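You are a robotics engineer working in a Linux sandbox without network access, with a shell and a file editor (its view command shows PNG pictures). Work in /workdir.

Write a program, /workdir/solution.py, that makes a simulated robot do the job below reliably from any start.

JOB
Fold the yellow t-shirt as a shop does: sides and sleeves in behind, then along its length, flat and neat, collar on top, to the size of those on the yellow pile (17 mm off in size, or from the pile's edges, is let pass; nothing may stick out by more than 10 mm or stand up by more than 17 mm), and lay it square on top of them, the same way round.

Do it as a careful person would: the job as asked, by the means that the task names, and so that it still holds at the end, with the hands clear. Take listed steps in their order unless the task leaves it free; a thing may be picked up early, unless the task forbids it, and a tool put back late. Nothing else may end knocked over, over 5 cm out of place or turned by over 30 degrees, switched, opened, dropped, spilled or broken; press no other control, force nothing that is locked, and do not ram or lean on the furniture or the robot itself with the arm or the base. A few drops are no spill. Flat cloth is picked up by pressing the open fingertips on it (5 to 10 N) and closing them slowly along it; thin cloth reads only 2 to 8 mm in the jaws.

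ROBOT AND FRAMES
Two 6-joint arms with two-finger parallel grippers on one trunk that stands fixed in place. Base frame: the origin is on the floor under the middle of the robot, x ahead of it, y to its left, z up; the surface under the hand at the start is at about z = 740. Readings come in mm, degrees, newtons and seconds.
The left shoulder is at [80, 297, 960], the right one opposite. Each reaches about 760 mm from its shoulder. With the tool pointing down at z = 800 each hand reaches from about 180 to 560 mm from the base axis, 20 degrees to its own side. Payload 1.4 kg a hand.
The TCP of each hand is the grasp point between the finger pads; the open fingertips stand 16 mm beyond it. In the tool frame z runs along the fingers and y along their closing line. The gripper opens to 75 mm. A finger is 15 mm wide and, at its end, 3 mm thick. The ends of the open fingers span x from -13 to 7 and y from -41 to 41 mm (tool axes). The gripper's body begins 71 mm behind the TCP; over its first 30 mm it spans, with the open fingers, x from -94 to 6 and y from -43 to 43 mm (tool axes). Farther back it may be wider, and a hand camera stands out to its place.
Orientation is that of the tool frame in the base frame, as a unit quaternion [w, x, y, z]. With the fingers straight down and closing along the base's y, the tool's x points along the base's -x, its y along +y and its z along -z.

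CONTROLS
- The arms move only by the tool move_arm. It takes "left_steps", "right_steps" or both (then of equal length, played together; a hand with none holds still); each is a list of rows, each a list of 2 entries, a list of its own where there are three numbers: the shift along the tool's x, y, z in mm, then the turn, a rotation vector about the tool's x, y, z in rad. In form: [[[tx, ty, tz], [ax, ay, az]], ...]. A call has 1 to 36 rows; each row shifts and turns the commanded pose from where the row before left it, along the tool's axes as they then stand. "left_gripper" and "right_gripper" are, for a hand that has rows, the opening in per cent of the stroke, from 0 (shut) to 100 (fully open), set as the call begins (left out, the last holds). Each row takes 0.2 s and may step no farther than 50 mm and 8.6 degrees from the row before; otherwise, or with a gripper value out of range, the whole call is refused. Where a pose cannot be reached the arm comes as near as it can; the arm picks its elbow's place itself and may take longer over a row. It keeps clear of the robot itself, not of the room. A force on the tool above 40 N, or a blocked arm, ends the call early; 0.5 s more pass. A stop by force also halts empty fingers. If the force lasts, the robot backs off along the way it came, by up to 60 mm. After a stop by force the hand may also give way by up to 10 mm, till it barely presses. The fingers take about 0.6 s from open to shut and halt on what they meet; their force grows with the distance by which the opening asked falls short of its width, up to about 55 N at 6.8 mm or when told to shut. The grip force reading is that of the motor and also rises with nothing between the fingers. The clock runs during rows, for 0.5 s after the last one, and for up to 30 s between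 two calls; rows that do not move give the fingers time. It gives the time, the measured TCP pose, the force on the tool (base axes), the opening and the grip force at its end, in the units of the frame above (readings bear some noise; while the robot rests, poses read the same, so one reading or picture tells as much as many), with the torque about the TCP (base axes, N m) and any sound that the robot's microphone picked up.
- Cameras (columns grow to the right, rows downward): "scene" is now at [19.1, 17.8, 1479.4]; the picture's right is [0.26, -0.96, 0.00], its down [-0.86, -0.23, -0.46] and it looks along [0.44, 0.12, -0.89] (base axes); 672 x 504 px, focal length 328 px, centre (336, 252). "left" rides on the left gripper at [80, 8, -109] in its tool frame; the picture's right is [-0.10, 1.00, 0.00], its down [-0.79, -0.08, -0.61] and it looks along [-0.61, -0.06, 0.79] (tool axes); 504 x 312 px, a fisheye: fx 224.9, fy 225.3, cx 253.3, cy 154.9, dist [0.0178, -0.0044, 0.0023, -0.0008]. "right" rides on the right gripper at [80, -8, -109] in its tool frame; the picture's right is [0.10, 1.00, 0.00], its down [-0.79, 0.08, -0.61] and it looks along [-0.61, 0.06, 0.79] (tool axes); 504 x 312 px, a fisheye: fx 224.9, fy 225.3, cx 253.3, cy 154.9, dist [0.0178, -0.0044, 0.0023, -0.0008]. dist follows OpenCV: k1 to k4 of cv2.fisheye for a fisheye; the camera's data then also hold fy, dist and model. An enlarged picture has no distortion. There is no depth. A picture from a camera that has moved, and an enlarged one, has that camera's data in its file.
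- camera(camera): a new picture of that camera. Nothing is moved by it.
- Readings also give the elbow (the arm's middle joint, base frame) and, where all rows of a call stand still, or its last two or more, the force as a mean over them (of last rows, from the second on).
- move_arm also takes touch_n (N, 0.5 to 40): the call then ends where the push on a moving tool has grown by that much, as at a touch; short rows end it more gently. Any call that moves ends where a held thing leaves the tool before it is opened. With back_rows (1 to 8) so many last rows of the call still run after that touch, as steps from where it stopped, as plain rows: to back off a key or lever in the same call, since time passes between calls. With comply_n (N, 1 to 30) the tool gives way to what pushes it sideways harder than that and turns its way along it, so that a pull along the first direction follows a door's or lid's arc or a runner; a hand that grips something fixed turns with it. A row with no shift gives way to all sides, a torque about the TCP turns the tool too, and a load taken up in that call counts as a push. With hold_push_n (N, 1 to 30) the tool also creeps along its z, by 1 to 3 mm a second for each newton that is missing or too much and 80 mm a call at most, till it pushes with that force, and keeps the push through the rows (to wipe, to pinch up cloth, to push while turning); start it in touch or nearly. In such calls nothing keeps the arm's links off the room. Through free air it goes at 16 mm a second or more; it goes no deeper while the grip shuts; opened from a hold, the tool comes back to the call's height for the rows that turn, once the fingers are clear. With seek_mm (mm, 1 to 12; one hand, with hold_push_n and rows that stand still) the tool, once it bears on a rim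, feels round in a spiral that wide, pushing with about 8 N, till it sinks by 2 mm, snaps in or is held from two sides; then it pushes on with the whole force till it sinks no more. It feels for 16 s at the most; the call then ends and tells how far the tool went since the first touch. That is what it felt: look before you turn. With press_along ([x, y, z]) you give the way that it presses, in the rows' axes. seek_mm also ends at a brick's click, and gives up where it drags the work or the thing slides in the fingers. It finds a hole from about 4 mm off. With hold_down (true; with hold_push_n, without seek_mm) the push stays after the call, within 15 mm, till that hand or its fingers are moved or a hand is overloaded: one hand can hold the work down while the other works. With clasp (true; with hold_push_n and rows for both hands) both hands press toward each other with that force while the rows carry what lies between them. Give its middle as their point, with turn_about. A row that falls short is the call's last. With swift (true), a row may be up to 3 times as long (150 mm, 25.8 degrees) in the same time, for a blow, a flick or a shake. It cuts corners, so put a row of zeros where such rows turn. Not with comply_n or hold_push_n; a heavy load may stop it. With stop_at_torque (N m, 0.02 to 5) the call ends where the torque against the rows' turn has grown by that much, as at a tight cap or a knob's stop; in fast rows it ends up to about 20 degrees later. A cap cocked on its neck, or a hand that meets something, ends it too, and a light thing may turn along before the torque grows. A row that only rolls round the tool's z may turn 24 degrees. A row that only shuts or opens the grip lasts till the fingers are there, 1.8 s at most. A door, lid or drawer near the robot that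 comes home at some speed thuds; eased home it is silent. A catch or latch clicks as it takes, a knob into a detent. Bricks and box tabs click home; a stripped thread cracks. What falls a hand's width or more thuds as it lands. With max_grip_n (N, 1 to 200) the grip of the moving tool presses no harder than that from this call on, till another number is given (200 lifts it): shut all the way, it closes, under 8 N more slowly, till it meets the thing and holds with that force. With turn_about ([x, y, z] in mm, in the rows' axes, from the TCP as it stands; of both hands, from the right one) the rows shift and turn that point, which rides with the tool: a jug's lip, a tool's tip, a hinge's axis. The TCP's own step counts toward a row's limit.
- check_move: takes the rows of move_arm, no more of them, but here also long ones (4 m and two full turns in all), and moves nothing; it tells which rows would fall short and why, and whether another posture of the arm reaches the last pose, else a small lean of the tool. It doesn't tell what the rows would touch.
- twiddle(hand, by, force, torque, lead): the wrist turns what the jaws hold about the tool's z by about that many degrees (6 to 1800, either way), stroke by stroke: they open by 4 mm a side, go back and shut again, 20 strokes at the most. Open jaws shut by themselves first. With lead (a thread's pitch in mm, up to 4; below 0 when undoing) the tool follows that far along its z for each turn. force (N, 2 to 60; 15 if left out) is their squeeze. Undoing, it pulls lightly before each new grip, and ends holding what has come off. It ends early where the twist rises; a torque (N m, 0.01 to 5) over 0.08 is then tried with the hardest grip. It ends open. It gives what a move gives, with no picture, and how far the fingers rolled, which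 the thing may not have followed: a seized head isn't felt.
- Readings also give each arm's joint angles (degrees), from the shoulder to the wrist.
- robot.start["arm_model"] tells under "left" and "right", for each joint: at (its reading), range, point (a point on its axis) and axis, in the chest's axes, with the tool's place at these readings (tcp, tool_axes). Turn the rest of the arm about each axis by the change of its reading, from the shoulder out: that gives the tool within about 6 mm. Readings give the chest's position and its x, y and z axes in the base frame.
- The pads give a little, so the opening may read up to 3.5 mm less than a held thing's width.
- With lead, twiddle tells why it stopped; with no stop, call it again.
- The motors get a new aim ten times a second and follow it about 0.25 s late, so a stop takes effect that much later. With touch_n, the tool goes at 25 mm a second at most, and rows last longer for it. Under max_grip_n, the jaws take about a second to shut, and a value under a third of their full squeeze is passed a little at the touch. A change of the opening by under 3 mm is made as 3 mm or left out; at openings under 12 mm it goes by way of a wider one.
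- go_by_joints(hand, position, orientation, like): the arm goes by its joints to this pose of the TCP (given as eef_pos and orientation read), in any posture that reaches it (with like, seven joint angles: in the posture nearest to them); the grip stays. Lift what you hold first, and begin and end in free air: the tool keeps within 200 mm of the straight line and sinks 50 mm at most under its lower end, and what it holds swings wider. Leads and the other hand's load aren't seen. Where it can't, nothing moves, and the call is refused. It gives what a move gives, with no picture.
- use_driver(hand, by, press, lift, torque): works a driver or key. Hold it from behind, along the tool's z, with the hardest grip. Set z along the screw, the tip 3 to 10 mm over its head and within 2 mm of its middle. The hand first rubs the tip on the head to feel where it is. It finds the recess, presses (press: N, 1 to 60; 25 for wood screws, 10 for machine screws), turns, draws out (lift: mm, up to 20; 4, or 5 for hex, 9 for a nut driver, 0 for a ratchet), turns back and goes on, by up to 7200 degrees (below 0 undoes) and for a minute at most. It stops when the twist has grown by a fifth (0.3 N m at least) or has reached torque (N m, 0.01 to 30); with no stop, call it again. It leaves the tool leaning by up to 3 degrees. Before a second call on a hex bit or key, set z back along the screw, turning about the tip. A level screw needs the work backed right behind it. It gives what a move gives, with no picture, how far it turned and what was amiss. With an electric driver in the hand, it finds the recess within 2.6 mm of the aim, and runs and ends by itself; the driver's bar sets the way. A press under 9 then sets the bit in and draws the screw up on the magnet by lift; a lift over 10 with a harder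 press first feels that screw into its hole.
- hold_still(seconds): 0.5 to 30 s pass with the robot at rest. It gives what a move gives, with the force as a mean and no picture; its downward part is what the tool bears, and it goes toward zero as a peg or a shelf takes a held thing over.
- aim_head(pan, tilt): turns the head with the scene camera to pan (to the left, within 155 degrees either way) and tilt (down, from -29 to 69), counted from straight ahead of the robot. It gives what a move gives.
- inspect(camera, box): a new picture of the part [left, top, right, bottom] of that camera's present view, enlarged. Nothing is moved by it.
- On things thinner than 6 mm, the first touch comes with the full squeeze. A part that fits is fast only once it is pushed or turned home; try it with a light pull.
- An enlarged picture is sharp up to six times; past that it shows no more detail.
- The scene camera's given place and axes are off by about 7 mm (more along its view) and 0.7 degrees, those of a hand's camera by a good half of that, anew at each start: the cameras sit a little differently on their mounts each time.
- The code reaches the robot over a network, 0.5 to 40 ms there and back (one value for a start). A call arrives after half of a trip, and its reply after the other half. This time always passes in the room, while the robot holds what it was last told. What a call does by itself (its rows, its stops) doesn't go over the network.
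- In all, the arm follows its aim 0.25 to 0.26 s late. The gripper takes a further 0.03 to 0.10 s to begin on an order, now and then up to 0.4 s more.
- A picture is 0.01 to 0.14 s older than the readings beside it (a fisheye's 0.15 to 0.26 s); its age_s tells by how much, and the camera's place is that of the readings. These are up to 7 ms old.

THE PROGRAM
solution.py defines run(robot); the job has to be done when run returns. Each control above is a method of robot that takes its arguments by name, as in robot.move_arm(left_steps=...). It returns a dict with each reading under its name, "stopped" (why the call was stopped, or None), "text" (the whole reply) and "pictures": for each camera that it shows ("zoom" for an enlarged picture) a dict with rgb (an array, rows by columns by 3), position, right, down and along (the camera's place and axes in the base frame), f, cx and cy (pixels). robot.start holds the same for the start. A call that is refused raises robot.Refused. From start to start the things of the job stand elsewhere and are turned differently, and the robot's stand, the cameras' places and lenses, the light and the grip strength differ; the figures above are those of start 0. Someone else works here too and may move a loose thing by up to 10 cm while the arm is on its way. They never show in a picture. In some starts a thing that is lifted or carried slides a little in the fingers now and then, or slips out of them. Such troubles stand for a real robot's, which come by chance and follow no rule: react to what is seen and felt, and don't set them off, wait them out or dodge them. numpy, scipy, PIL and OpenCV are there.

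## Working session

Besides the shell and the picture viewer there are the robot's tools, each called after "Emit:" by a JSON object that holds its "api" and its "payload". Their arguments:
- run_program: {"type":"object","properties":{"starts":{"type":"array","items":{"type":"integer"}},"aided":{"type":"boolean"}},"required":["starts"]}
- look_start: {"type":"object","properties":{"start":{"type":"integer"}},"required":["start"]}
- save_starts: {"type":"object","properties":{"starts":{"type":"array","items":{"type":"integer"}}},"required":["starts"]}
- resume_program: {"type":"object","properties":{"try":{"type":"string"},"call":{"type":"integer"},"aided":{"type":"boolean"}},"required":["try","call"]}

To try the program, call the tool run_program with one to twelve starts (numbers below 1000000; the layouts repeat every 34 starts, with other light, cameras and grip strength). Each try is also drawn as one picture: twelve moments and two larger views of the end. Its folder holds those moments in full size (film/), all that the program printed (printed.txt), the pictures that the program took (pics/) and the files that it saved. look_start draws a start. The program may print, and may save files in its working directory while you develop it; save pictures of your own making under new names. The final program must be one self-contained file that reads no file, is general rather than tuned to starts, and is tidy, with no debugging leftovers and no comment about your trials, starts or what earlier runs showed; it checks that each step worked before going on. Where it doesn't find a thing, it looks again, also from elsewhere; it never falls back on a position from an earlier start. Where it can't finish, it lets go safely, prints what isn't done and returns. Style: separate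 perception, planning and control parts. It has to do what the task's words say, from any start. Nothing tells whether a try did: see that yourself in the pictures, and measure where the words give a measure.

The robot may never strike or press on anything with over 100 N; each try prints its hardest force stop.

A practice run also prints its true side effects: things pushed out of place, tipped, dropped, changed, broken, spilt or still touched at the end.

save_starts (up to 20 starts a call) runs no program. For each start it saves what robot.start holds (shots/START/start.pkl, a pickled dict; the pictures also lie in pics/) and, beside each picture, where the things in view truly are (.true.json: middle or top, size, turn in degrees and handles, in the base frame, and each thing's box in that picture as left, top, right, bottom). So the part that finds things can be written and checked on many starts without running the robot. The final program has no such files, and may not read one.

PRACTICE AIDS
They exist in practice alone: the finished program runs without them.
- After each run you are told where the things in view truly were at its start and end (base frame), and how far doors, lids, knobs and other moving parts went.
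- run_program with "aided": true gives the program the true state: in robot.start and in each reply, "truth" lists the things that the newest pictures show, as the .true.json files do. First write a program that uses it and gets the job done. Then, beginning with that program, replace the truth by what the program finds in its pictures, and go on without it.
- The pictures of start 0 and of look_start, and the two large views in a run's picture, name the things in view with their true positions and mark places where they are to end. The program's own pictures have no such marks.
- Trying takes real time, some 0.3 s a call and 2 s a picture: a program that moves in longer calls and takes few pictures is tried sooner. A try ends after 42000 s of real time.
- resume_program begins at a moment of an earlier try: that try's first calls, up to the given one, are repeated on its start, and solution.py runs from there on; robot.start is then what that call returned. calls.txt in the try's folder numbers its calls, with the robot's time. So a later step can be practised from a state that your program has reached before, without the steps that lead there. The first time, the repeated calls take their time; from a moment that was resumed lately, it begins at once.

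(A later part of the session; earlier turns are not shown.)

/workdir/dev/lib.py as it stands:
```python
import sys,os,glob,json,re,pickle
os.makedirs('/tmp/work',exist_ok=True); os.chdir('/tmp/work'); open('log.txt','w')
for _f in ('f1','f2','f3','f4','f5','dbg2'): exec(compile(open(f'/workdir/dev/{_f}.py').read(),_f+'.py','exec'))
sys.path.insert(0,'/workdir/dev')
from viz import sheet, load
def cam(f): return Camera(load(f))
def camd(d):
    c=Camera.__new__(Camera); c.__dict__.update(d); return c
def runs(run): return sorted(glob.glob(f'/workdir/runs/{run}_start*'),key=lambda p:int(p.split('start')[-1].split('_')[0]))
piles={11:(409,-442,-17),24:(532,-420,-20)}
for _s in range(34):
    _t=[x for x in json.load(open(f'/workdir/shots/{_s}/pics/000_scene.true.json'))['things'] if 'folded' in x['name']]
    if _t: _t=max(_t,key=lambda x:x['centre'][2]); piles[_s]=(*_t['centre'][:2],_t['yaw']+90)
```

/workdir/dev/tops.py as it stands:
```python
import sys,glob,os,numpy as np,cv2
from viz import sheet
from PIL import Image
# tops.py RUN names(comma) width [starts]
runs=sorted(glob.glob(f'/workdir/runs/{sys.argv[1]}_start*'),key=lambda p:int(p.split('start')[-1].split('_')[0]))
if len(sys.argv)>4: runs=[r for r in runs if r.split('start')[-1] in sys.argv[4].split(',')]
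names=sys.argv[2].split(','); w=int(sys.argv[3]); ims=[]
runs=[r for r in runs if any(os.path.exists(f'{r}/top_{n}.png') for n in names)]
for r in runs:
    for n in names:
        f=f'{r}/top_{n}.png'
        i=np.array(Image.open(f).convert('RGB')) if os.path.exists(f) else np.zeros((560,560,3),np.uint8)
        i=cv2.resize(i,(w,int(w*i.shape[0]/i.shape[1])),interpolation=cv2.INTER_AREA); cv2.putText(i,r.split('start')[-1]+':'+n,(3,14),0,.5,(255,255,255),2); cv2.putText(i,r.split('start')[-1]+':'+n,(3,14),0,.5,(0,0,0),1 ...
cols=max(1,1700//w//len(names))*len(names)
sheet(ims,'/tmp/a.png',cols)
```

Emit:
{"api": "run_program", "payload": {"starts": [2298,2302,2308,2310,2332,2336,2342,2344,2279,2283,2289,2293], "aided": true}}

```text
start 2298: the program ran to its end; ended at 253 s after 185 calls; force stops 0; side effects: none; picture: runs/034_start2298/film.png
truly, at the start (base frame, mm): yellow t-shirt middle [522.0, 41.0, 742.0], its own corners (two of the hem, then the upper outer ends) [[256.0, 145.0, 742.0], [339.0, -178.0, 742.0], [695.0, -175.0, 743.0], [571.0, 314.0, 743.0]], the middle of its top edge [718.0, 91.0, 742.0], 100% lying open; folded yellow t-shirt middle [526.0, -349.0, 771.0], turned -106.0 degrees; folded yellow t-shirt middle [536.0, -348.0, 750.0], turned -109.0 degrees
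truly, at the end (base frame, mm): yellow t-shirt middle [509.0, -314.0, 789.0], its own corners (two of the hem, then the upper outer ends) [[571.0, -224.0, 749.0], [567.0, -295.0, 797.0], [569.0, -316.0, 796.0], [511.0, -236.0, 770.0]], the middle of its top edge [622.0, -389.0, 783.0], 32% lying open

start 2302: the program ran to its end; ended at 359 s after 263 calls; force stops 0; side effects: none; picture: runs/034_start2302/film.png
truly, at the start (base frame, mm): yellow t-shirt middle [518.0, 116.0, 742.0], its own corners (two of the hem, then the upper outer ends) [[264.0, 245.0, 742.0], [314.0, -84.0, 742.0], [670.0, -116.0, 743.0], [593.0, 383.0, 743.0]], the middle of its top edge [719.0, 147.0, 742.0], 100% lying open; folded yellow t-shirt middle [535.0, -418.0, 771.0], turned -115.0 degrees
truly, at the end (base frame, mm): yellow t-shirt middle [529.0, -339.0, 782.0], its own corners (two of the hem, then the upper outer ends) [[604.0, -290.0, 750.0], [601.0, -347.0, 787.0], [545.0, -276.0, 761.0], [556.0, -342.0, 789.0]], the middle of its top edge [633.0, -338.0, 750.0], 25% lying open
Looking again: the cloth can't be taken up.
Looking again: the cloth can't be taken up.
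Looking again: the cloth can't be taken up.
Looking again: the cloth can't be taken up.
Not done: the shirt is folded and on the pile, but not square on it (an edge lies 126 mm off).

start 2308: the program ran to its end; ended at 235 s after 168 calls; force stops 0; side effects: none; picture: runs/034_start2308/film.png
truly, at the start (base frame, mm): yellow t-shirt middle [510.0, 132.0, 742.0], its own corners (two of the hem, then the upper outer ends) [[265.0, 277.0, 742.0], [294.0, -54.0, 742.0], [646.0, -110.0, 743.0], [602.0, 393.0, 743.0]], the middle of its top edge [712.0, 149.0, 742.0], 100% lying open; folded yellow t-shirt middle [484.0, -344.0, 771.0], turned -110.0 degrees; folded yellow t-shirt middle [493.0, -341.0, 750.0], turned -113.0 degrees
truly, at the end (base frame, mm): yellow t-shirt middle [491.0, -316.0, 785.0], its own corners (two of the hem, then the upper outer ends) [[586.0, -306.0, 769.0], [563.0, -374.0, 796.0], [544.0, -287.0, 786.0], [504.0, -325.0, 788.0]], the middle of its top edge [590.0, -380.0, 791.0], 28% lying open

start 2310: the program ran to its end; ended at 244 s after 173 calls; force stops 0; side effects: none; picture: runs/034_start2310/film.png
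truly, at the start (base frame, mm): yellow t-shirt middle [504.0, 61.0, 742.0], its own corners (two of the hem, then the upper outer ends) [[228.0, 133.0, 742.0], [348.0, -177.0, 742.0], [702.0, -133.0, 743.0], [520.0, 338.0, 743.0]], the middle of its top edge [693.0, 135.0, 742.0], 100% lying open; folded yellow t-shirt middle [452.0, -307.0, 771.0], turned -102.0 degrees; folded yellow t-shirt middle [462.0, -308.0, 750.0], turned -104.0 degrees
truly, at the end (base frame, mm): yellow t-shirt middle [439.0, -303.0, 795.0], its own corners (two of the hem, then the upper outer ends) [[536.0, -252.0, 791.0], [484.0, -349.0, 790.0], [497.0, -276.0, 809.0], [458.0, -231.0, 793.0]], the middle of its top edge [557.0, -328.0, 783.0], 30% lying open

start 2332: the program ran to its end; ended at 264 s after 186 calls; force stops 0; side effects: none; picture: runs/034_start2332/film.png
truly, at the start (base frame, mm): yellow t-shirt middle [522.0, 41.0, 742.0], its own corners (two of the hem, then the upper outer ends) [[256.0, 145.0, 742.0], [339.0, -178.0, 742.0], [695.0, -176.0, 743.0], [571.0, 313.0, 743.0]], the middle of its top edge [719.0, 91.0, 742.0], 100% lying open; folded yellow t-shirt middle [526.0, -349.0, 771.0], turned -106.0 degrees
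truly, at the end (base frame, mm): yellow t-shirt middle [518.0, -313.0, 789.0], its own corners (two of the hem, then the upper outer ends) [[578.0, -222.0, 752.0], [597.0, -330.0, 796.0], [580.0, -320.0, 798.0], [510.0, -251.0, 781.0]], the middle of its top edge [625.0, -384.0, 783.0], 32% lying open

start 2336: the program ran to its end; ended at 264 s after 201 calls; force stops 0; side effects: paw pile was pushed out of place; picture: runs/034_start2336/film.png
truly, at the start (base frame, mm): yellow t-shirt middle [518.0, 116.0, 742.0], its own corners (two of the hem, then the upper outer ends) [[264.0, 246.0, 742.0], [314.0, -84.0, 742.0], [670.0, -116.0, 743.0], [593.0, 383.0, 743.0]], the middle of its top edge [719.0, 147.0, 742.0], 100% lying open
truly, at the end (base frame, mm): yellow t-shirt middle [542.0, -399.0, 779.0], its own corners (two of the hem, then the upper outer ends) [[621.0, -396.0, 748.0], [561.0, -465.0, 788.0], [612.0, -387.0, 766.0], [560.0, -366.0, 770.0]], the middle of its top edge [635.0, -457.0, 753.0], 27% lying open; folded yellow t-shirt middle [473.0, -461.0, 771.0], turned -163.0 degrees

start 2342: the program ran to its end; ended at 293 s after 220 calls; force stops 0; side effects: none; picture: runs/034_start2342/film.png
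truly, at the start (base frame, mm): yellow t-shirt middle [510.0, 132.0, 742.0], its own corners (two of the hem, then the upper outer ends) [[265.0, 277.0, 742.0], [294.0, -54.0, 742.0], [646.0, -110.0, 743.0], [602.0, 393.0, 743.0]], the middle of its top edge [712.0, 149.0, 742.0], 100% lying open; folded yellow t-shirt middle [484.0, -344.0, 771.0], turned -110.0 degrees; folded yellow t-shirt middle [493.0, -341.0, 750.0], turned -113.0 degrees
truly, at the end (base frame, mm): yellow t-shirt middle [473.0, -312.0, 790.0], its own corners (two of the hem, then the upper outer ends) [[545.0, -251.0, 765.0], [541.0, -372.0, 791.0], [520.0, -278.0, 794.0], [498.0, -310.0, 787.0]], the middle of its top edge [598.0, -326.0, 783.0], 28% lying open
Not done: the shirt is folded and on the pile, but not square on it (an edge lies 51 mm off).

start 2344: the program ran to its end; ended at 241 s after 172 calls; force stops 0; side effects: none; picture: runs/034_start2344/film.png
truly, at the start (base frame, mm): yellow t-shirt middle [504.0, 61.0, 742.0], its own corners (two of the hem, then the upper outer ends) [[228.0, 133.0, 742.0], [348.0, -177.0, 742.0], [702.0, -133.0, 743.0], [520.0, 338.0, 743.0]], the middle of its top edge [693.0, 134.0, 742.0], 100% lying open; folded yellow t-shirt middle [452.0, -307.0, 771.0], turned -102.0 degrees; folded yellow t-shirt middle [462.0, -309.0, 750.0], turned -104.0 degrees
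truly, at the end (base frame, mm): yellow t-shirt middle [445.0, -296.0, 794.0], its own corners (two of the hem, then the upper outer ends) [[521.0, -265.0, 791.0], [514.0, -342.0, 788.0], [488.0, -258.0, 797.0], [458.0, -309.0, 786.0]], the middle of its top edge [563.0, -307.0, 783.0], 29% lying open

start 2279: the program ran to its end; ended at 231 s after 169 calls; force stops 0; side effects: none; picture: runs/034_start2279/film.png
truly, at the start (base frame, mm): yellow t-shirt middle [441.0, 38.0, 742.0], its own corners (two of the hem, then the upper outer ends) [[182.0, 157.0, 742.0], [246.0, -170.0, 742.0], [602.0, -187.0, 743.0], [505.0, 308.0, 743.0]], the middle of its top edge [640.0, 77.0, 742.0], 100% lying open; folded yellow t-shirt middle [373.0, -417.0, 771.0], turned -89.0 degrees; folded yellow t-shirt middle [383.0, -413.0, 750.0], turned -91.0 degrees
truly, at the end (base frame, mm): yellow t-shirt middle [362.0, -422.0, 794.0], its own corners (two of the hem, then the upper outer ends) [[453.0, -371.0, 791.0], [433.0, -439.0, 788.0], [419.0, -377.0, 802.0], [324.0, -372.0, 792.0]], the middle of its top edge [480.0, -413.0, 783.0], 29% lying open; folded yellow t-shirt middle [373.0, -417.0, 771.0], turned -89.0 degrees; folded yellow t-shirt middle [383.0, -413.0, 750.0], turned -91.0 degrees

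start 2283: the program ran to its end; ended at 232 s after 168 calls; force stops 0; side effects: none; picture: runs/034_start2283/film.png
truly, at the start (base frame, mm): yellow t-shirt middle [453.0, -51.0, 742.0], its own corners (two of the hem, then the upper outer ends) [[182.0, 38.0, 742.0], [282.0, -280.0, 742.0], [637.0, -257.0, 742.0], [486.0, 224.0, 743.0]], the middle of its top edge [646.0, 10.0, 742.0], 100% lying open; folded yellow t-shirt middle [370.0, -526.0, 771.0], turned -108.0 degrees; folded yellow t-shirt middle [379.0, -524.0, 750.0], turned -110.0 degrees
truly, at the end (base frame, mm): yellow t-shirt middle [365.0, -511.0, 794.0], its own corners (two of the hem, then the upper outer ends) [[465.0, -510.0, 791.0], [421.0, -558.0, 791.0], [430.0, -488.0, 802.0], [370.0, -487.0, 789.0]], the middle of its top edge [470.0, -552.0, 785.0], 28% lying open; folded yellow t-shirt middle [370.0, -526.0, 771.0], turned -108.0 degrees; folded yellow t-shirt middle [379.0, -524.0, 750.0], turned -110.0 degrees

start 2289: the program ran to its end; ended at 231 s after 168 calls; force stops 0; side effects: none; picture: runs/034_start2289/film.png
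truly, at the start (base frame, mm): yellow t-shirt middle [481.0, 33.0, 742.0], its own corners (two of the hem, then the upper outer ends) [[203.0, 99.0, 742.0], [330.0, -209.0, 742.0], [683.0, -156.0, 743.0], [490.0, 310.0, 743.0]], the middle of its top edge [668.0, 111.0, 742.0], 100% lying open; folded yellow t-shirt middle [409.0, -442.0, 771.0], turned -107.0 degrees; folded yellow t-shirt middle [418.0, -441.0, 750.0], turned -109.0 degrees
truly, at the end (base frame, mm): yellow t-shirt middle [404.0, -431.0, 794.0], its own corners (two of the hem, then the upper outer ends) [[493.0, -410.0, 791.0], [457.0, -490.0, 793.0], [467.0, -392.0, 798.0], [421.0, -458.0, 786.0]], the middle of its top edge [511.0, -486.0, 783.0], 29% lying open; folded yellow t-shirt middle [409.0, -442.0, 771.0], turned -106.0 degrees; folded yellow t-shirt middle [418.0, -441.0, 750.0], turned -109.0 degrees

start 2293: the program ran to its end; ended at 213 s after 159 calls; force stops 0; side effects: none; picture: runs/034_start2293/film.png
truly, at the start (base frame, mm): yellow t-shirt middle [451.0, 64.0, 742.0], its own corners (two of the hem, then the upper outer ends) [[234.0, 249.0, 742.0], [207.0, -83.0, 742.0], [545.0, -196.0, 742.0], [586.0, 307.0, 743.0]], the middle of its top edge [653.0, 48.0, 742.0], 100% lying open; folded yellow t-shirt middle [363.0, -464.0, 771.0], turned -72.0 degrees; folded yellow t-shirt middle [372.0, -454.0, 750.0], turned -74.0 degrees
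truly, at the end (base frame, mm): yellow t-shirt middle [362.0, -470.0, 794.0], its own corners (two of the hem, then the upper outer ends) [[411.0, -393.0, 791.0], [424.0, -483.0, 792.0], [403.0, -420.0, 793.0], [390.0, -460.0, 787.0]], the middle of its top edge [482.0, -438.0, 774.0], 30% lying open; folded yellow t-shirt middle [363.0, -465.0, 771.0], turned -72.0 degrees; folded yellow t-shirt middle [372.0, -454.0, 750.0], turned -75.0 degrees
```

```bash
cd /workdir/dev; for f in 1 3 4 5; do cp f$f.py f${f}_034.py; done; for s in 2298 2302 2308 2310 2332 2336 2342 2344; do echo "== $s"; sed -n '/PLAN/,$p' ../runs/034_start$s/log.txt | grep -E "PLAN|NUDGE|SURVEY|SLAB|landed|MISSED|finish|tow grip" | cut -c1-170; done; python3 tops.py 034 survey1 300 2298 2302 2308 2310 2332 2336 2342 2344
```

```text
== 2298
PLAN Slide {'skew': 35, 'at': 153.9, 'cost': 9.4, 'miss': 0.4, 'slip': array([ 27.5,  17.3,   7.9,  -0.1,  -6.9, -12.3]), 'bows': array([-26.8, -26.8]), 'over': 0.0} to [
  landed {'right': (array([-3.6,  9.2, -7.6]), 6.6, 9.8)}
PLAN Tow {'skew': 35, 'cost': 2.0} to [ 512.8 -269. ] 18
  landed {'right': (array([  0.3,  10.2, -12.5]), 5.8, 13.5)}
  tow grip [ 52.4 -69.8] left 195 turn 6 clamp -2 10
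  finish off [-9.7 15.4] pull 0
SURVEY (array([-33.8,  77.1]), 30.001204717704468) misfit [ 63.5 113.1]
NUDGE side -1 at [160.  -78.1] by (array([-11.4, -89.3]), -30.051252531807933)
  landed {'right': (array([-10.3,  19.9,   0.3]), 5.0, 8.5)}
SURVEY (array([-12.2,  27.8]), 12.984692531089792) misfit [25.  43.3]
NUDGE side -1 at [170.  -77.1] by (array([  1.4, -35. ]), -12.926787414955129)
  landed {'right': (array([-0.9,  2.8, -0.9]), 5.0, 7.4)}
SURVEY (array([-2., -4.]), -0.062347760004655584) misfit [2.1 4. ]
== 2302
PLAN Slide {'skew': 35, 'at': 146.6, 'cost': 13.7, 'miss': 1.0, 'slip': array([ 31.8,  20.6,   8.4,  -4.2, -16.8, -27.3]), 'bows': array([-40.2, -53.7]), 'over': 0.0} to 
  landed {'right': (array([ 2.4,  9.6, -4.2]), 6.6, 11.0)}
PLAN Tow {'skew': 35, 'cost': 2.0} to [ 542.4 -349.2] 10
  landed {'right': (array([ 3.6,  5.7, -6.2]), 4.3, 7.9)}
  MISSED ['right']
  landed {'right': (array([ 3.7,  4.8, -5.6]), 5.5, 8.6)}
  tow grip [ 54.4 -75.6] left 202 turn 1 clamp -0 17
  SLAB top ([533, -423, 771], -22, 0)
  SLAB bottom ([544, -414, 750], -27, 0)
  finish off [-12.2   4.7] pull 0
SURVEY (array([-36.5,  71.9]), 42.44624523284509) misfit [ 78.5 122.8]
NUDGE side -1 at [170.  -81.1] by (array([-31.6, -81.1]), -42.577926150659295)
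  landed {'right': (array([-5.8, 19.2,  2.8]), 3.6, 9.0)}
  MISSED ['right']
  landed {'right': (array([-7.1, 16.3,  2.7]), 3.5, 8.7)}
  MISSED ['right']
SURVEY (array([-31.1,  72.7]), 40.95796632620724) misfit [ 71.7 121.8]
NUDGE side -1 at [170.  -81.1] by (array([-29.4, -78.7]), -41.020197145147364)
  landed {'right': (array([-1.6, 15.3,  3.2]), 3.4, 8.7)}
  MISSED ['right']
  landed {'right': (array([-2.5, 19.1,  2.9]), 3.4, 8.7)}
  MISSED ['right']
SURVEY (array([-29.7,  72.7]), 40.30935271681909) misfit [ 69.6 121.1]
NUDGE side -1 at [170.  -81.1] by (array([-28.7, -77.9]), -40.500954143310025)
  landed {'right': (array([-3.8, 18.4,  3.4]), 3.6, 8.9)}
  MISSED ['right']
  SLAB top ([533, -423, 770], -22, 0)
  SLAB top ([533, -423, 771], -22, 0)
  landed {'right': (array([-1.8, 13.9,  2.6]), 3.2, 9.2)}
  MISSED ['right']
SURVEY (array([-24.4,  71.1]), 39.161055445082184) misfit [ 63.1 118.1]
NUDGE side -1 at [170.  -81.1] by (array([-26.7, -75.4]), -38.94322513779812)
  landed {'right': (array([-2.7, 14.7,  2.9]), 3.1, 9.7)}
  MISSED ['right']
  landed {'right': (array([1.3, 9.5, 0.5]), 2.7, 7.4)}
  MISSED ['right']
SURVEY (array([-25.4,  70.8]), 45.84560172023083) misfit [ 70.7 125.8]
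== 2308
PLAN Slide {'skew': 35, 'at': 139.3, 'cost': 8.0, 'miss': 0.4, 'slip': array([-0.1, -3. , -5.8, -7.6, -8.5, -8.7]), 'bows': array([-13.7,  -9.2]), 'over': 0.0} to [ 592. 
  landed {'right': (array([-2.7,  3.5, -7.8]), 5.7, 11.2)}
PLAN Tow {'skew': 35, 'cost': 1.7} to [ 487.  -279.6] 14
  landed {'right': (array([-0.9,  7.4, -7.8]), 6.0, 7.4)}
  tow grip [ 51.4 -73.5] left 196 turn -3 clamp -1 10
  SLAB top ([483, -345, 771], -19, 0)
  finish off [-9.2 14. ] pull 0
SURVEY (array([-34.7,  79.5]), 36.602224346462606) misfit [ 70.9 123.4]
NUDGE side -1 at [170.  -79.1] by (array([-14.9, -88.8]), -36.6258976757062)
  SLAB top ([483, -346, 770], -19, 0)
  SLAB top ([483, -346, 771], -19, 0)
  landed {'right': (array([-11.8,  17.5,   3.1]), 6.0, 8.1)}
  SLAB top ([477, -372, 771], -34, 0)
  SLAB bottom ([487, -364, 750], -34, 0)
SURVEY (array([3.8, 8.3]), 0.400028247047544) misfit [4.2 8.8]
== 2310
PLAN Slide {'skew': 18, 'at': 159.4, 'cost': 6.2, 'miss': 0.1, 'slip': array([ 24.6,  16. ,   5.4,  -5.8, -16.5, -25.5]), 'bows': array([-44.1, -58.8]), 'over': 0.0} to [
  landed {'right': (array([-6.6,  2. , -7.2]), 15.0, 16.3)}
  MISSED ['right']
  landed {'right': (array([-5.2,  5.4, -6. ]), 7.0, 14.9)}
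PLAN Tow {'skew': 18, 'cost': -0.9} to [ 445.8 -270.3] 6
  landed {'right': (array([-3.5,  6.7, -6.2]), 7.0, 13.7)}
  tow grip [ 48.  -71.5] left 229 turn -7 clamp -1 9
  finish off [-11.8  10.1] pull 0
SURVEY (array([-21.4,  44.4]), 20.017074091259644) misfit [41.2 68.4]
NUDGE side -1 at [165.  -79.1] by (array([ -1.7, -56. ]), -19.995263225246646)
  landed {'right': (array([-3.8, 15.7,  1.4]), 8.0, 9.2)}
SURVEY (array([-0.9, -2.1]), -2.8965391978096022) misfit [3.8 5.6]
== 2332
PLAN Slide {'skew': 35, 'at': 154.3, 'cost': 9.1, 'miss': 0.4, 'slip': array([ 27.5,  17.3,   7.9,  -0.1,  -6.9, -12.3]), 'bows': array([-26.8, -26.8]), 'over': 0.0} to [
  landed {'right': (array([-2.9, 13.5, -4.8]), 6.0, 9.9)}
PLAN Tow {'skew': 35, 'cost': 2.7} to [ 510.9 -277.5] 18
  landed {'right': (array([ -3.5,   8.6, -13.1]), 5.8, 12.7)}
  tow grip [ 48.6 -66.7] left 195 turn 4 clamp -2 9
  SLAB top ([524, -356, 771], -13, 0)
  finish off [-9.   5.7] pull 0
SURVEY (array([-38.2,  76.9]), 48.073366436287074) misfit [ 85.7 134.5]
NUDGE side -1 at [170.  -76.1] by (array([-34.6, -84.2]), -44.65489815800851)
  SLAB top ([524, -355, 771], -13, 0)
  landed {'right': (array([0.9, 5.2, 3.7]), 4.9, 6.8)}
  SLAB top ([524, -356, 771], -13, 0)
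SURVEY (array([4.9, 2.2]), -6.429861128479473) misfit [11.3  9.9]
== 2336
PLAN Slide {'skew': 35, 'at': 142.4, 'cost': 9.9, 'miss': 1.0, 'slip': array([ 31.8,  20.6,   8.4,  -4.2, -16.8, -27.3]), 'bows': array([-40.2, -53.7]), 'over': 0.0} to [
  landed {'right': (array([-6.1,  6.4, -7. ]), 5.5, 9.4)}
PLAN Tow {'skew': 35, 'cost': 2.5} to [ 526.5 -343. ] 10
  landed {'right': (array([ 1.7,  6.8, -6. ]), 5.5, 9.7)}
  tow grip [ 52.6 -73.3] left 205 turn 2 clamp -2 15
  finish off [-6.3 23. ] pull 3
SURVEY (array([-40.2,  87.8]), 39.89554030715999) misfit [ 79.7 135.7]
NUDGE side -1 at [170.  -73.1] by (array([-19.6, -97. ]), -40.50393390019272)
  SLAB top ([535, -418, 770], -25, 0)
  SLAB bottom ([542, -417, 750], -29, 0)
  SLAB top ([531, -424, 770], -27, 0)
  landed {'right': (array([-2.9, 17.2, -3.9]), 7.9, 4.8)}
  SLAB top ([475, -460, 771], -74, 0)
  SLAB bottom ([507, -461, 750], -59, 0)
SURVEY (array([14.8, 13.5]), 1.4554648895943956) misfit [16.2 15.2]
NUDGE side -1 at [ 50.  -79.1] by (array([-18. , -17.4]), 0.0)
  landed {'right': (array([ 9.6, 21.3,  0.5]), 3.4, 13.1)}
  MISSED ['right']
  landed {'right': (array([ 6.1, 19.6,  0.2]), 4.3, 13.3)}
  SLAB top ([473, -461, 771], -73, 0)
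  SLAB bottom ([506, -461, 750], -59, 0)
SURVEY (array([-7. ,  0.4]), -1.3624903857945014) misfit [8.3 2. ]
== 2342
PLAN Slide {'skew': 27, 'at': 160.0, 'cost': 7.6, 'miss': -0.2, 'slip': array([11.7, 12.5, 11.3,  9.1,  6.2,  2.5]), 'bows': array([ 0. , -9.2]), 'over': 0.0} to [ 608.7 
  landed {'right': (array([-3.7,  5. , -7.4]), 6.6, 9.0)}
PLAN Tow {'skew': 27, 'cost': 1.0} to [ 479.3 -286.9] 7
  landed {'right': (array([ -4.8,   9.4, -10.7]), 5.8, 12.4)}
  tow grip [ 44.5 -69.8] left 205 turn 11 clamp -1 8
  SLAB top ([483, -346, 771], -20, 0)
  finish off [-17.7   5.2] pull 0
SURVEY (array([-34.6,  58.7]), 36.13150447196898) misfit [ 70.3 102.1]
NUDGE side -1 at [170.  -76.1] by (array([ -7.4, -72.6]), -29.30071814056498)
  landed {'right': (array([-11.4,  10.7,   3.1]), 7.0, 8.8)}
SURVEY (array([-3.5,  8.6]), -5.4530338093979935) misfit [ 8.9 15.1]
NUDGE side -1 at [ 50.  -78.1] by (array([  0.7, -15. ]), 5.550528640329873)
  landed {'right': (array([ 1.5, 19.2,  0.2]), 6.7, 10.8)}
SURVEY (array([-10.9, -21.8]), -21.086694284105533) misfit [31.8 47.1]
NUDGE side 1 at [170.   78.1] by (array([-3.9, 31.8]), 14.019561049607347)
  landed {'right': (array([-11.4,  -6.4,  -0.1]), 3.2, 6.7)}
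  MISSED ['right']
  SLAB top ([483, -346, 769], -20, 0)
  SLAB top ([483, -346, 771], -20, 0)
  SLAB bottom ([492, -341, 750], -23, 0)
  landed {'right': (array([-5.1, -9.2, -1.4]), 4.5, 8.4)}
SURVEY (array([ 1.9, 18.7]), 2.1250117067359326) misfit [ 4.  21.3]
NUDGE side -1 at [125.  -76.1] by (array([ -0.4, -23. ]), -2.0948769384470722)
  landed {'right': (array([11.7, 20.6,  1.5]), 6.1, 10.6)}
SURVEY (array([-3.9, 25.8]), 21.190965250651203) misfit [24.9 51.2]
== 2344
PLAN Slide {'skew': 18, 'at': 160.0, 'cost': 6.0, 'miss': 0.7, 'slip': array([ 21. ,  14.8,   6.9,  -1. ,  -8.6, -15.5]), 'bows': array([-29.4, -39.2]), 'over': 0.0} to [
  landed {'right': (array([-5.3,  7.7, -5.6]), 7.2, 11.6)}
PLAN Tow {'skew': 18, 'cost': -1.1} to [ 448.2 -268.8] 6
  landed {'right': (array([ -6.2,  10.8, -12.2]), 6.5, 16.4)}
  tow grip [ 45.7 -74.1] left 230 turn -3 clamp -2 9
  finish off [-9.2  9. ] pull 0
SURVEY (array([-17.7,  44.1]), 11.836247632158234) misfit [29.4 58.3]
NUDGE side -1 at [155.  -77.1] by (array([  7.8, -52.4]), -11.562146369012737)
  SLAB top ([453, -307, 770], -12, 0)
  SLAB top ([453, -307, 771], -12, 0)
  landed {'right': (array([-6.5, 23.1,  1.2]), 9.1, 10.5)}
SURVEY (array([4.5, 5.2]), 1.5052749095039815) misfit [6. 7.]
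```

View /tmp/a.png

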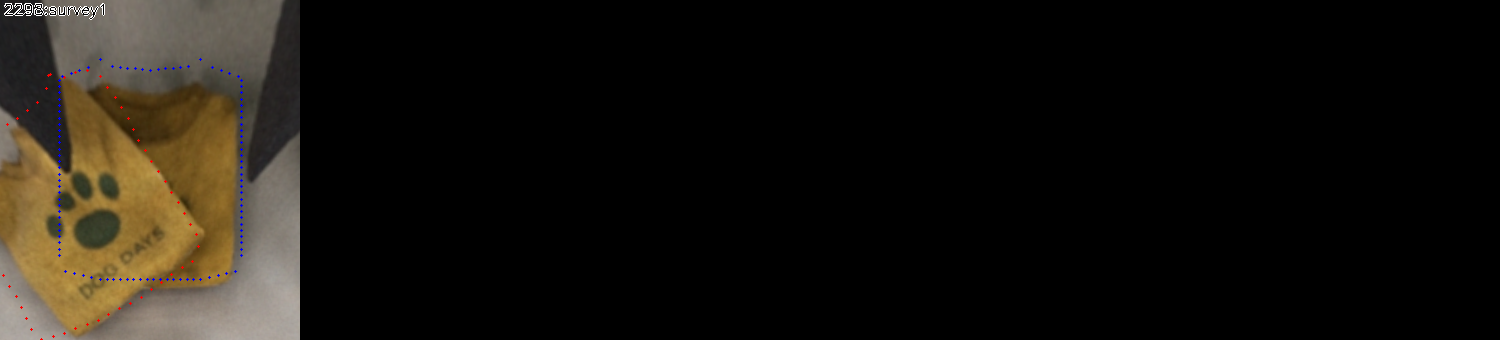

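```bash
cd /workdir/dev; cat tops.py t55.py ends.py t56.py t58.py
```

```text
import sys,glob,os,numpy as np,cv2
from viz import sheet
from PIL import Image
# tops.py RUN names(comma) width [starts]
runs=sorted(glob.glob(f'/workdir/runs/{sys.argv[1]}_start*'),key=lambda p:int(p.split('start')[-1].split('_')[0]))
if len(sys.argv)>4: runs=[r for r in runs if r.split('start')[-1] in sys.argv[4].split(',')]
names=sys.argv[2].split(','); w=int(sys.argv[3]); ims=[]
runs=[r for r in runs if any(os.path.exists(f'{r}/top_{n}.png') for n in names)]
for r in runs:
    for n in names:
        f=f'{r}/top_{n}.png'
        i=np.array(Image.open(f).convert('RGB')) if os.path.exists(f) else np.zeros((560,560,3),np.uint8)
        i=cv2.resize(i,(w,int(w*i.shape[0]/i.shape[1])),interpolation=cv2.INTER_AREA); cv2.putText(i,r.split('start')[-1]+':'+n,(3,14),0,.5,(255,255,255),2); cv2.putText(i,r.split('start')[-1]+':'+n,(3,14),0,.5,(0,0,0),1); ims.append(i)
cols=max(1,1700//w//len(names))*len(names)
sheet(ims,'/tmp/a.png',cols)
import sys,glob,numpy as np,cv2
from viz import sheet
from PIL import Image
ims=[]
for d in sorted(glob.glob(f'/workdir/runs/{sys.argv[1]}_start*')):
    for f in sorted(glob.glob(d+'/top_survey*.png')):
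        im=np.array(Image.open(f).convert('RGB')); cv2.putText(im,d[-4:]+' '+f[-5],(5,20),0,.6,(255,255,255),2); ims.append(im)
sheet(ims,'/tmp/b.png',6)
import sys,glob,re,ast,numpy as np
# ends.py RUN : truth in the frame of the top slab at each survey
np.set_printoptions(precision=0,suppress=True,linewidth=200)
def rot(a): a=np.radians(a); return np.array([[np.cos(a),np.sin(a)],[-np.sin(a),np.cos(a)]])
for d in sorted(glob.glob(f'/workdir/runs/{sys.argv[1]}_start*'),key=lambda p:int(p.split('start')[-1])):
    print('==',d.split('/')[-1]); top=top0=None; T=None
    for l in open(d+'/log.txt'):
        m=re.match(r'\s+SLAB top (.*)',l)
        if m: top=ast.literal_eval(m.group(1)); top0=top0 or top
        m=re.match(r'\s+TRUTH top (\d+) centre (\[.*?\]) corners (\[\[.*?\]\]) neck (\[.*?\]|None)',l)
        if m: T=[ast.literal_eval(x) for x in m.groups()]
        if l.startswith('folded:') and T: print('   table top',T[0]-740,'mid',T[1][2]-740, re.search(r'end \d+ width \d+',l).group(0))
        if l.startswith('SURVEY') and T:
            loc=lambda p:(np.array(p)[...,:2]-top[0][:2])@rot(top[1]).T
            c=loc(T[2]); z=np.array(T[2])[:,2]; o=np.argsort(np.arctan2(c[:,1],c[:,0])); c=c[o]; z=z[o]
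            s=re.findall(r'-?[\d.]+',l)[:3]
            print('   top',T[0]-782,'mid',T[1][2]-782,'c',loc(T[1]),'corners',' '.join(f'({a:.0f},{b:.0f},{k-782})' for (a,b),k in zip(c,z)),'neck',loc(T[3]),T[3][2]-782,'| survey',[round(float(x)) for x in s],'slab',((np.array(top[0])-top0[0])[:2]@rot(top0[1]).T),top[1]-top0[1])
import sys,glob,numpy as np,cv2
from viz import sheet
from PIL import Image
# t56.py RUN starts n : the last n zoom pictures of each start
ims=[]; n=int(sys.argv[3]); w=1800//n
for s in sys.argv[2].split(','):
    fs=sorted(glob.glob(f'/workdir/runs/{sys.argv[1]}_start{s}/pics/*_zoom.png'))[-n:]
    for f in fs:
        im=np.array(Image.open(f).convert('RGB')); h0,w0=im.shape[:2]; im=im[:, (w0-h0)//2:(w0+h0)//2] if w0>h0 else im
        im=cv2.resize(im,(w,w),interpolation=cv2.INTER_AREA); im=np.clip(im*1.4,0,255).astype(np.uint8); cv2.putText(im,s+' '+f[-12:-9],(5,16),0,.5,(255,255,255),2); ims.append(im)
sheet(ims,'/tmp/a.png',n)
exec(open('/workdir/dev/lib.py').read())
from PIL import Image
# t58.py RUN : height map of the shirt on the pile from the last survey picture and the end picture
ims=[]
U,V=np.meshgrid(np.arange(250,-25,-1.25),np.arange(125,-125,-1.25),indexing='ij')
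for d in runs(sys.argv[1]):
    fs=sorted(glob.glob(d+'/survey*.pkl'))
    if not fs: continue
    s=pickle.load(open(fs[-1],'rb')); A=camd(s['camera']); B=cam(sorted(glob.glob(d+'/pics/*_zoom.png'))[-1]); P=Frame(*s['pile'])
    def gray(c): return np.log(c.rgb.astype(np.float32)[...,:2].sum(2)+20)
    gA,gB=cv2.GaussianBlur(gray(A),(0,0),.7),cv2.GaussianBlur(gray(B),(0,0),1.5)
    def top(c,g,z,off=(0,0),ang=0):
        F=P.moved(off,ang,(113,0)); t=cv2.remap(g,c.pixels(F.at(U,V),z),None,cv2.INTER_LINEAR)
        t=t-cv2.GaussianBlur(t,(0,0),5); return t/np.sqrt(cv2.GaussianBlur(t*t,(0,0),5)+1e-4)
    inside=(U>10)&(U<205)&(abs(V)<80)
    a0=top(A,gA,806); best=max(((( a0*top(B,gB,806,(du,dv)))[inside].mean(),du,dv) for du in range(-24,25,2) for dv in range(-24,25,2)))
    zs=np.arange(780,836,1.5); As=[top(A,gA,z) for z in zs]
    def vol(off,ang): return np.array([cv2.GaussianBlur(a*top(B,gB,z,off,ang),(0,0),6) for a,z in zip(As,zs)])
    m=P.put((113,0)); e=P.local(B.seen_at(m,807,806)-m+P.origin)-P.local(A.seen_at(m,807,806)-m+P.origin); n=e[::-1]*(1,-1)/np.linalg.norm(e)
    o=max(((vol(np.array(best[1:])+k*n,ang).max(0)[inside].mean(),k,ang) for k in (-3,-1.5,0,1.5,3) for ang in (-1.5,0,1.5)))
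    Vv=vol(np.array(best[1:])+o[1]*n,o[2]); Vs=Vv+np.array([cv2.GaussianBlur(x,(0,0),10) for x in Vv])
    H=zs[Vs.argmax(0)]; H=H-np.median(H[inside]); conf=Vv.max(0)
    col=cv2.applyColorMap(np.clip((H+20)*255/40,0,255).astype(np.uint8),cv2.COLORMAP_JET)[...,::-1].copy(); col[(conf<.3)|(U<-5)|(U>232)|(abs(V)>100)]=0
    pic=cv2.remap(B.rgb,B.pixels(P.moved(best[1:]).at(U,V),806),None,cv2.INTER_LINEAR); pic=np.clip(pic*1.3,0,255).astype(np.uint8)
    T=s['truth']['shirt']; im=np.hstack([pic,col]); cv2.putText(im,f"{d[-4:]} top {T['top_z']-782:.0f}",(5,14),0,.5,(255,255,255),1); ims.append(im)
    print(d[-4:],best,o,e)
sheet(ims,'/tmp/a.png',4)
```

```bash
cd /workdir/dev; python3 ends.py 034 | cut -c1-220; python3 t55.py 034; python3 tops.py 034 end1 280
```

```text
== 034_start2279
   table top 62 mid 14 end 233 width 190
   table top 44 mid 14 end 227 width 195
   top 35 mid 12 c [-11.  -5.] corners (-104,-98,19) (104,-100,-1) (81,91,12) (-114,77,12) neck [107.   2.] 1 | survey [2, -2, 3] slab [0. 0.] 0
== 034_start2283
   table top 54 mid 15 end 222 width 198
   table top 53 mid 14 end 217 width 196
   top 50 mid 12 c [-9. 13.] corners (-109,-79,15) (96,-92,4) (92,91,2) (-97,102,11) neck [103.   6.] 3 | survey [1, 8, 1] slab [0. 0.] 0
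== 034_start2289
   table top 44 mid 14 end 231 width 189
   table top 44 mid 14 end 236 width 196
   top 35 mid 12 c [-8.  9.] corners (-108,-72,18) (96,-98,5) (106,90,19) (-98,103,15) neck [110. -14.] 1 | survey [4, 4, -4] slab [0. 0.] 1
== 034_start2293
   table top 46 mid 15 end 243 width 184
   table top 47 mid 15 end 236 width 190
   top 37 mid 12 c [-2. -4.] corners (-99,-98,11) (111,-105,-17) (99,93,17) (-102,77,8) neck [122. -11.] -8 | survey [6, -12, -1] slab [-0. -1.] 0
== 034_start2298
   table top 41 mid 14 end 233 width 182
   table top 40 mid 14 end 235 width 186
   top 34 mid 1 c [-44.  77.] corners (-69,-51,25) (89,82,14) (-17,199,-30) (-164,87,-25) neck [ 52. 148.] -6 | survey [-34, 77, 30] slab [0. 0.] 0
   top 36 mid 4 c [-31.  44.] corners (-82,-70,18) (105,-45,12) (-19,178,-40) (-149,94,-8) neck [96. 38.] 1 | survey [-12, 28, 13] slab [0. 0.] 0
   top 45 mid 7 c [-26.  29.] corners (-86,-75,13) (116,-61,13) (-19,176,-40) (-133,104,-5) neck [103. -12.] 1 | survey [-2, -4, 0] slab [0. 0.] 0
== 034_start2302
   table top 44 mid 14 end 226 width 187
   table top 41 mid 13 end 229 width 185
   top 32 mid 0 c [-40.  77.] corners (-66,-51,15) (99,79,2) (-13,191,-16) (-156,87,-26) neck [ 58. 138.] -11 | survey [-36, 72, 42] slab [ 0. -5.] 3
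   top 33 mid -1 c [-39.  77.] corners (-65,-51,15) (103,68,0) (-13,190,-16) (-156,88,-25) neck [ 56. 126.] -31 | survey [-31, 73, 41] slab [ 0. -5.] 3
   top 30 mid -1 c [-38.  77.] corners (-65,-51,15) (104,70,-2) (-13,190,-15) (-156,88,-24) neck [ 57. 126.] -32 | survey [-30, 73, 40] slab [ 0. -5.] 3
   top 29 mid -1 c [-36.  77.] corners (-65,-51,15) (112,76,1) (-0,185,-31) (-156,93,-18) neck [ 62. 122.] -32 | survey [-24, 71, 39] slab [ 0. -5.] 3
   top 29 mid 0 c [-35.  76.] corners (-65,-51,15) (111,77,1) (-10,187,-40) (-155,97,-11) neck [ 61. 116.] -32 | survey [-25, 71, 46] slab [ 0. -5.] 3
== 034_start2308
   table top 43 mid 14 end 224 width 188
   table top 41 mid 13 end 223 width 190
   top 30 mid -2 c [-37.  78.] corners (-59,-52,16) (105,53,5) (-0,203,-28) (-155,96,-32) neck [ 65. 115.] -21 | survey [-35, 80, 37] slab [-1. -1.] 1
   top 30 mid 3 c [-20.  54.] corners (-81,-62,6) (103,-26,8) (54,154,-21) (-128,124,-10) neck [98. 57.] 9 | survey [4, 8, 0] slab [  3. -29.] -14
== 034_start2310
   table top 44 mid 15 end 230 width 188
   table top 41 mid 14 end 232 width 188
   top 38 mid 9 c [-25.  42.] corners (-88,-79,15) (116,-12,5) (52,152,-10) (-145,98,-1) neck [92. 85.] -1 | survey [-21, 44, 20] slab [0. 0.] 0
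   top 38 mid 13 c [-14.   1.] corners (-114,-89,7) (99,-100,4) (65,109,-11) (-107,93,29) neck [107.   1.] 1 | survey [-1, -2, -3] slab [0. 0.] 0
== 034_start2332
   table top 49 mid 15 end 230 width 179
   table top 43 mid 14 end 231 width 184
   top 34 mid 0 c [-35.  80.] corners (-65,-48,17) (108,60,7) (2,202,-12) (-157,88,-22) neck [ 60. 127.] -27 | survey [-38, 77, 48] slab [ 0. -7.] 3
   top 44 mid 7 c [-16.  41.] corners (-79,-66,8) (111,-57,12) (-10,190,-40) (-122,111,8) neck [105.  -5.] 1 | survey [5, 2, -6] slab [ 0. -7.] 3
== 034_start2336
   table top 41 mid 13 end 233 width 188
   table top 38 mid 13 end 233 width 190
   top 35 mid -2 c [-47.  84.] corners (-62,-47,9) (95,106,-7) (-12,211,-41) (-171,87,-31) neck [ 52. 144.] -31 | survey [-40, 88, 40] slab [0. 0.] 0
   top 37 mid -3 c [-37.  91.] corners (-41,-44,9) (105,115,-22) (-17,220,-41) (-168,87,-14) neck [ 40. 152.] -32 | survey [15, 14, 1] slab [-37. -63.] -49
   top 31 mid -3 c [-39.  84.] corners (-45,-51,12) (105,102,-19) (-20,217,-41) (-167,77,-16) neck [ 44. 156.] -29 | survey [-7, 0, -1] slab [-38. -65.] -48
== 034_start2342
   table top 37 mid 14 end 229 width 183
   table top 39 mid 13 end 232 width 186
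   top 34 mid 3 c [-39.  57.] corners (-84,-69,15) (99,32,8) (16,173,-33) (-153,87,-22) neck [ 64. 100.] -7 | survey [-35, 59, 36] slab [-0. -2.] 0
   top 40 mid 11 c [-22.  24.] corners (-101,-77,19) (114,-37,14) (36,134,-32) (-122,109,1) neck [96. 14.] 1 | survey [-4, 9, -5] slab [-0. -2.] 0
   top 38 mid 11 c [-26.  16.] corners (-94,-93,15) (97,-62,7) (52,114,5) (-137,87,6) neck [94. 16.] 1 | survey [-11, -22, -21] slab [-0. -2.] 0
   top 36 mid 8 c [-23.  32.] corners (-80,-87,17) (121,-16,9) (10,139,-40) (-146,85,10) neck [100.  63.] 6 | survey [2, 19, 2] slab [-0. -2.] 0
   top 37 mid 8 c [-21.  29.] corners (-73,-89,15) (117,-37,4) (34,126,-13) (-144,86,2) neck [101.  58.] 1 | survey [-4, 26, 21] slab [-0. -2.] 0
== 034_start2344
   table top 42 mid 13 end 230 width 195
   table top 39 mid 13 end 229 width 194
   top 33 mid 5 c [-27.  45.] corners (-84,-75,18) (112,-10,4) (47,151,-17) (-142,102,-4) neck [89. 83.] 1 | survey [-18, 44, 12] slab [0. 0.] 0
   top 37 mid 12 c [-10.   9.] corners (-90,-98,13) (112,-74,2) (82,98,30) (-119,90,20) neck [108.  23.] 1 | survey [4, 5, 2] slab [1. 0.] 0
```

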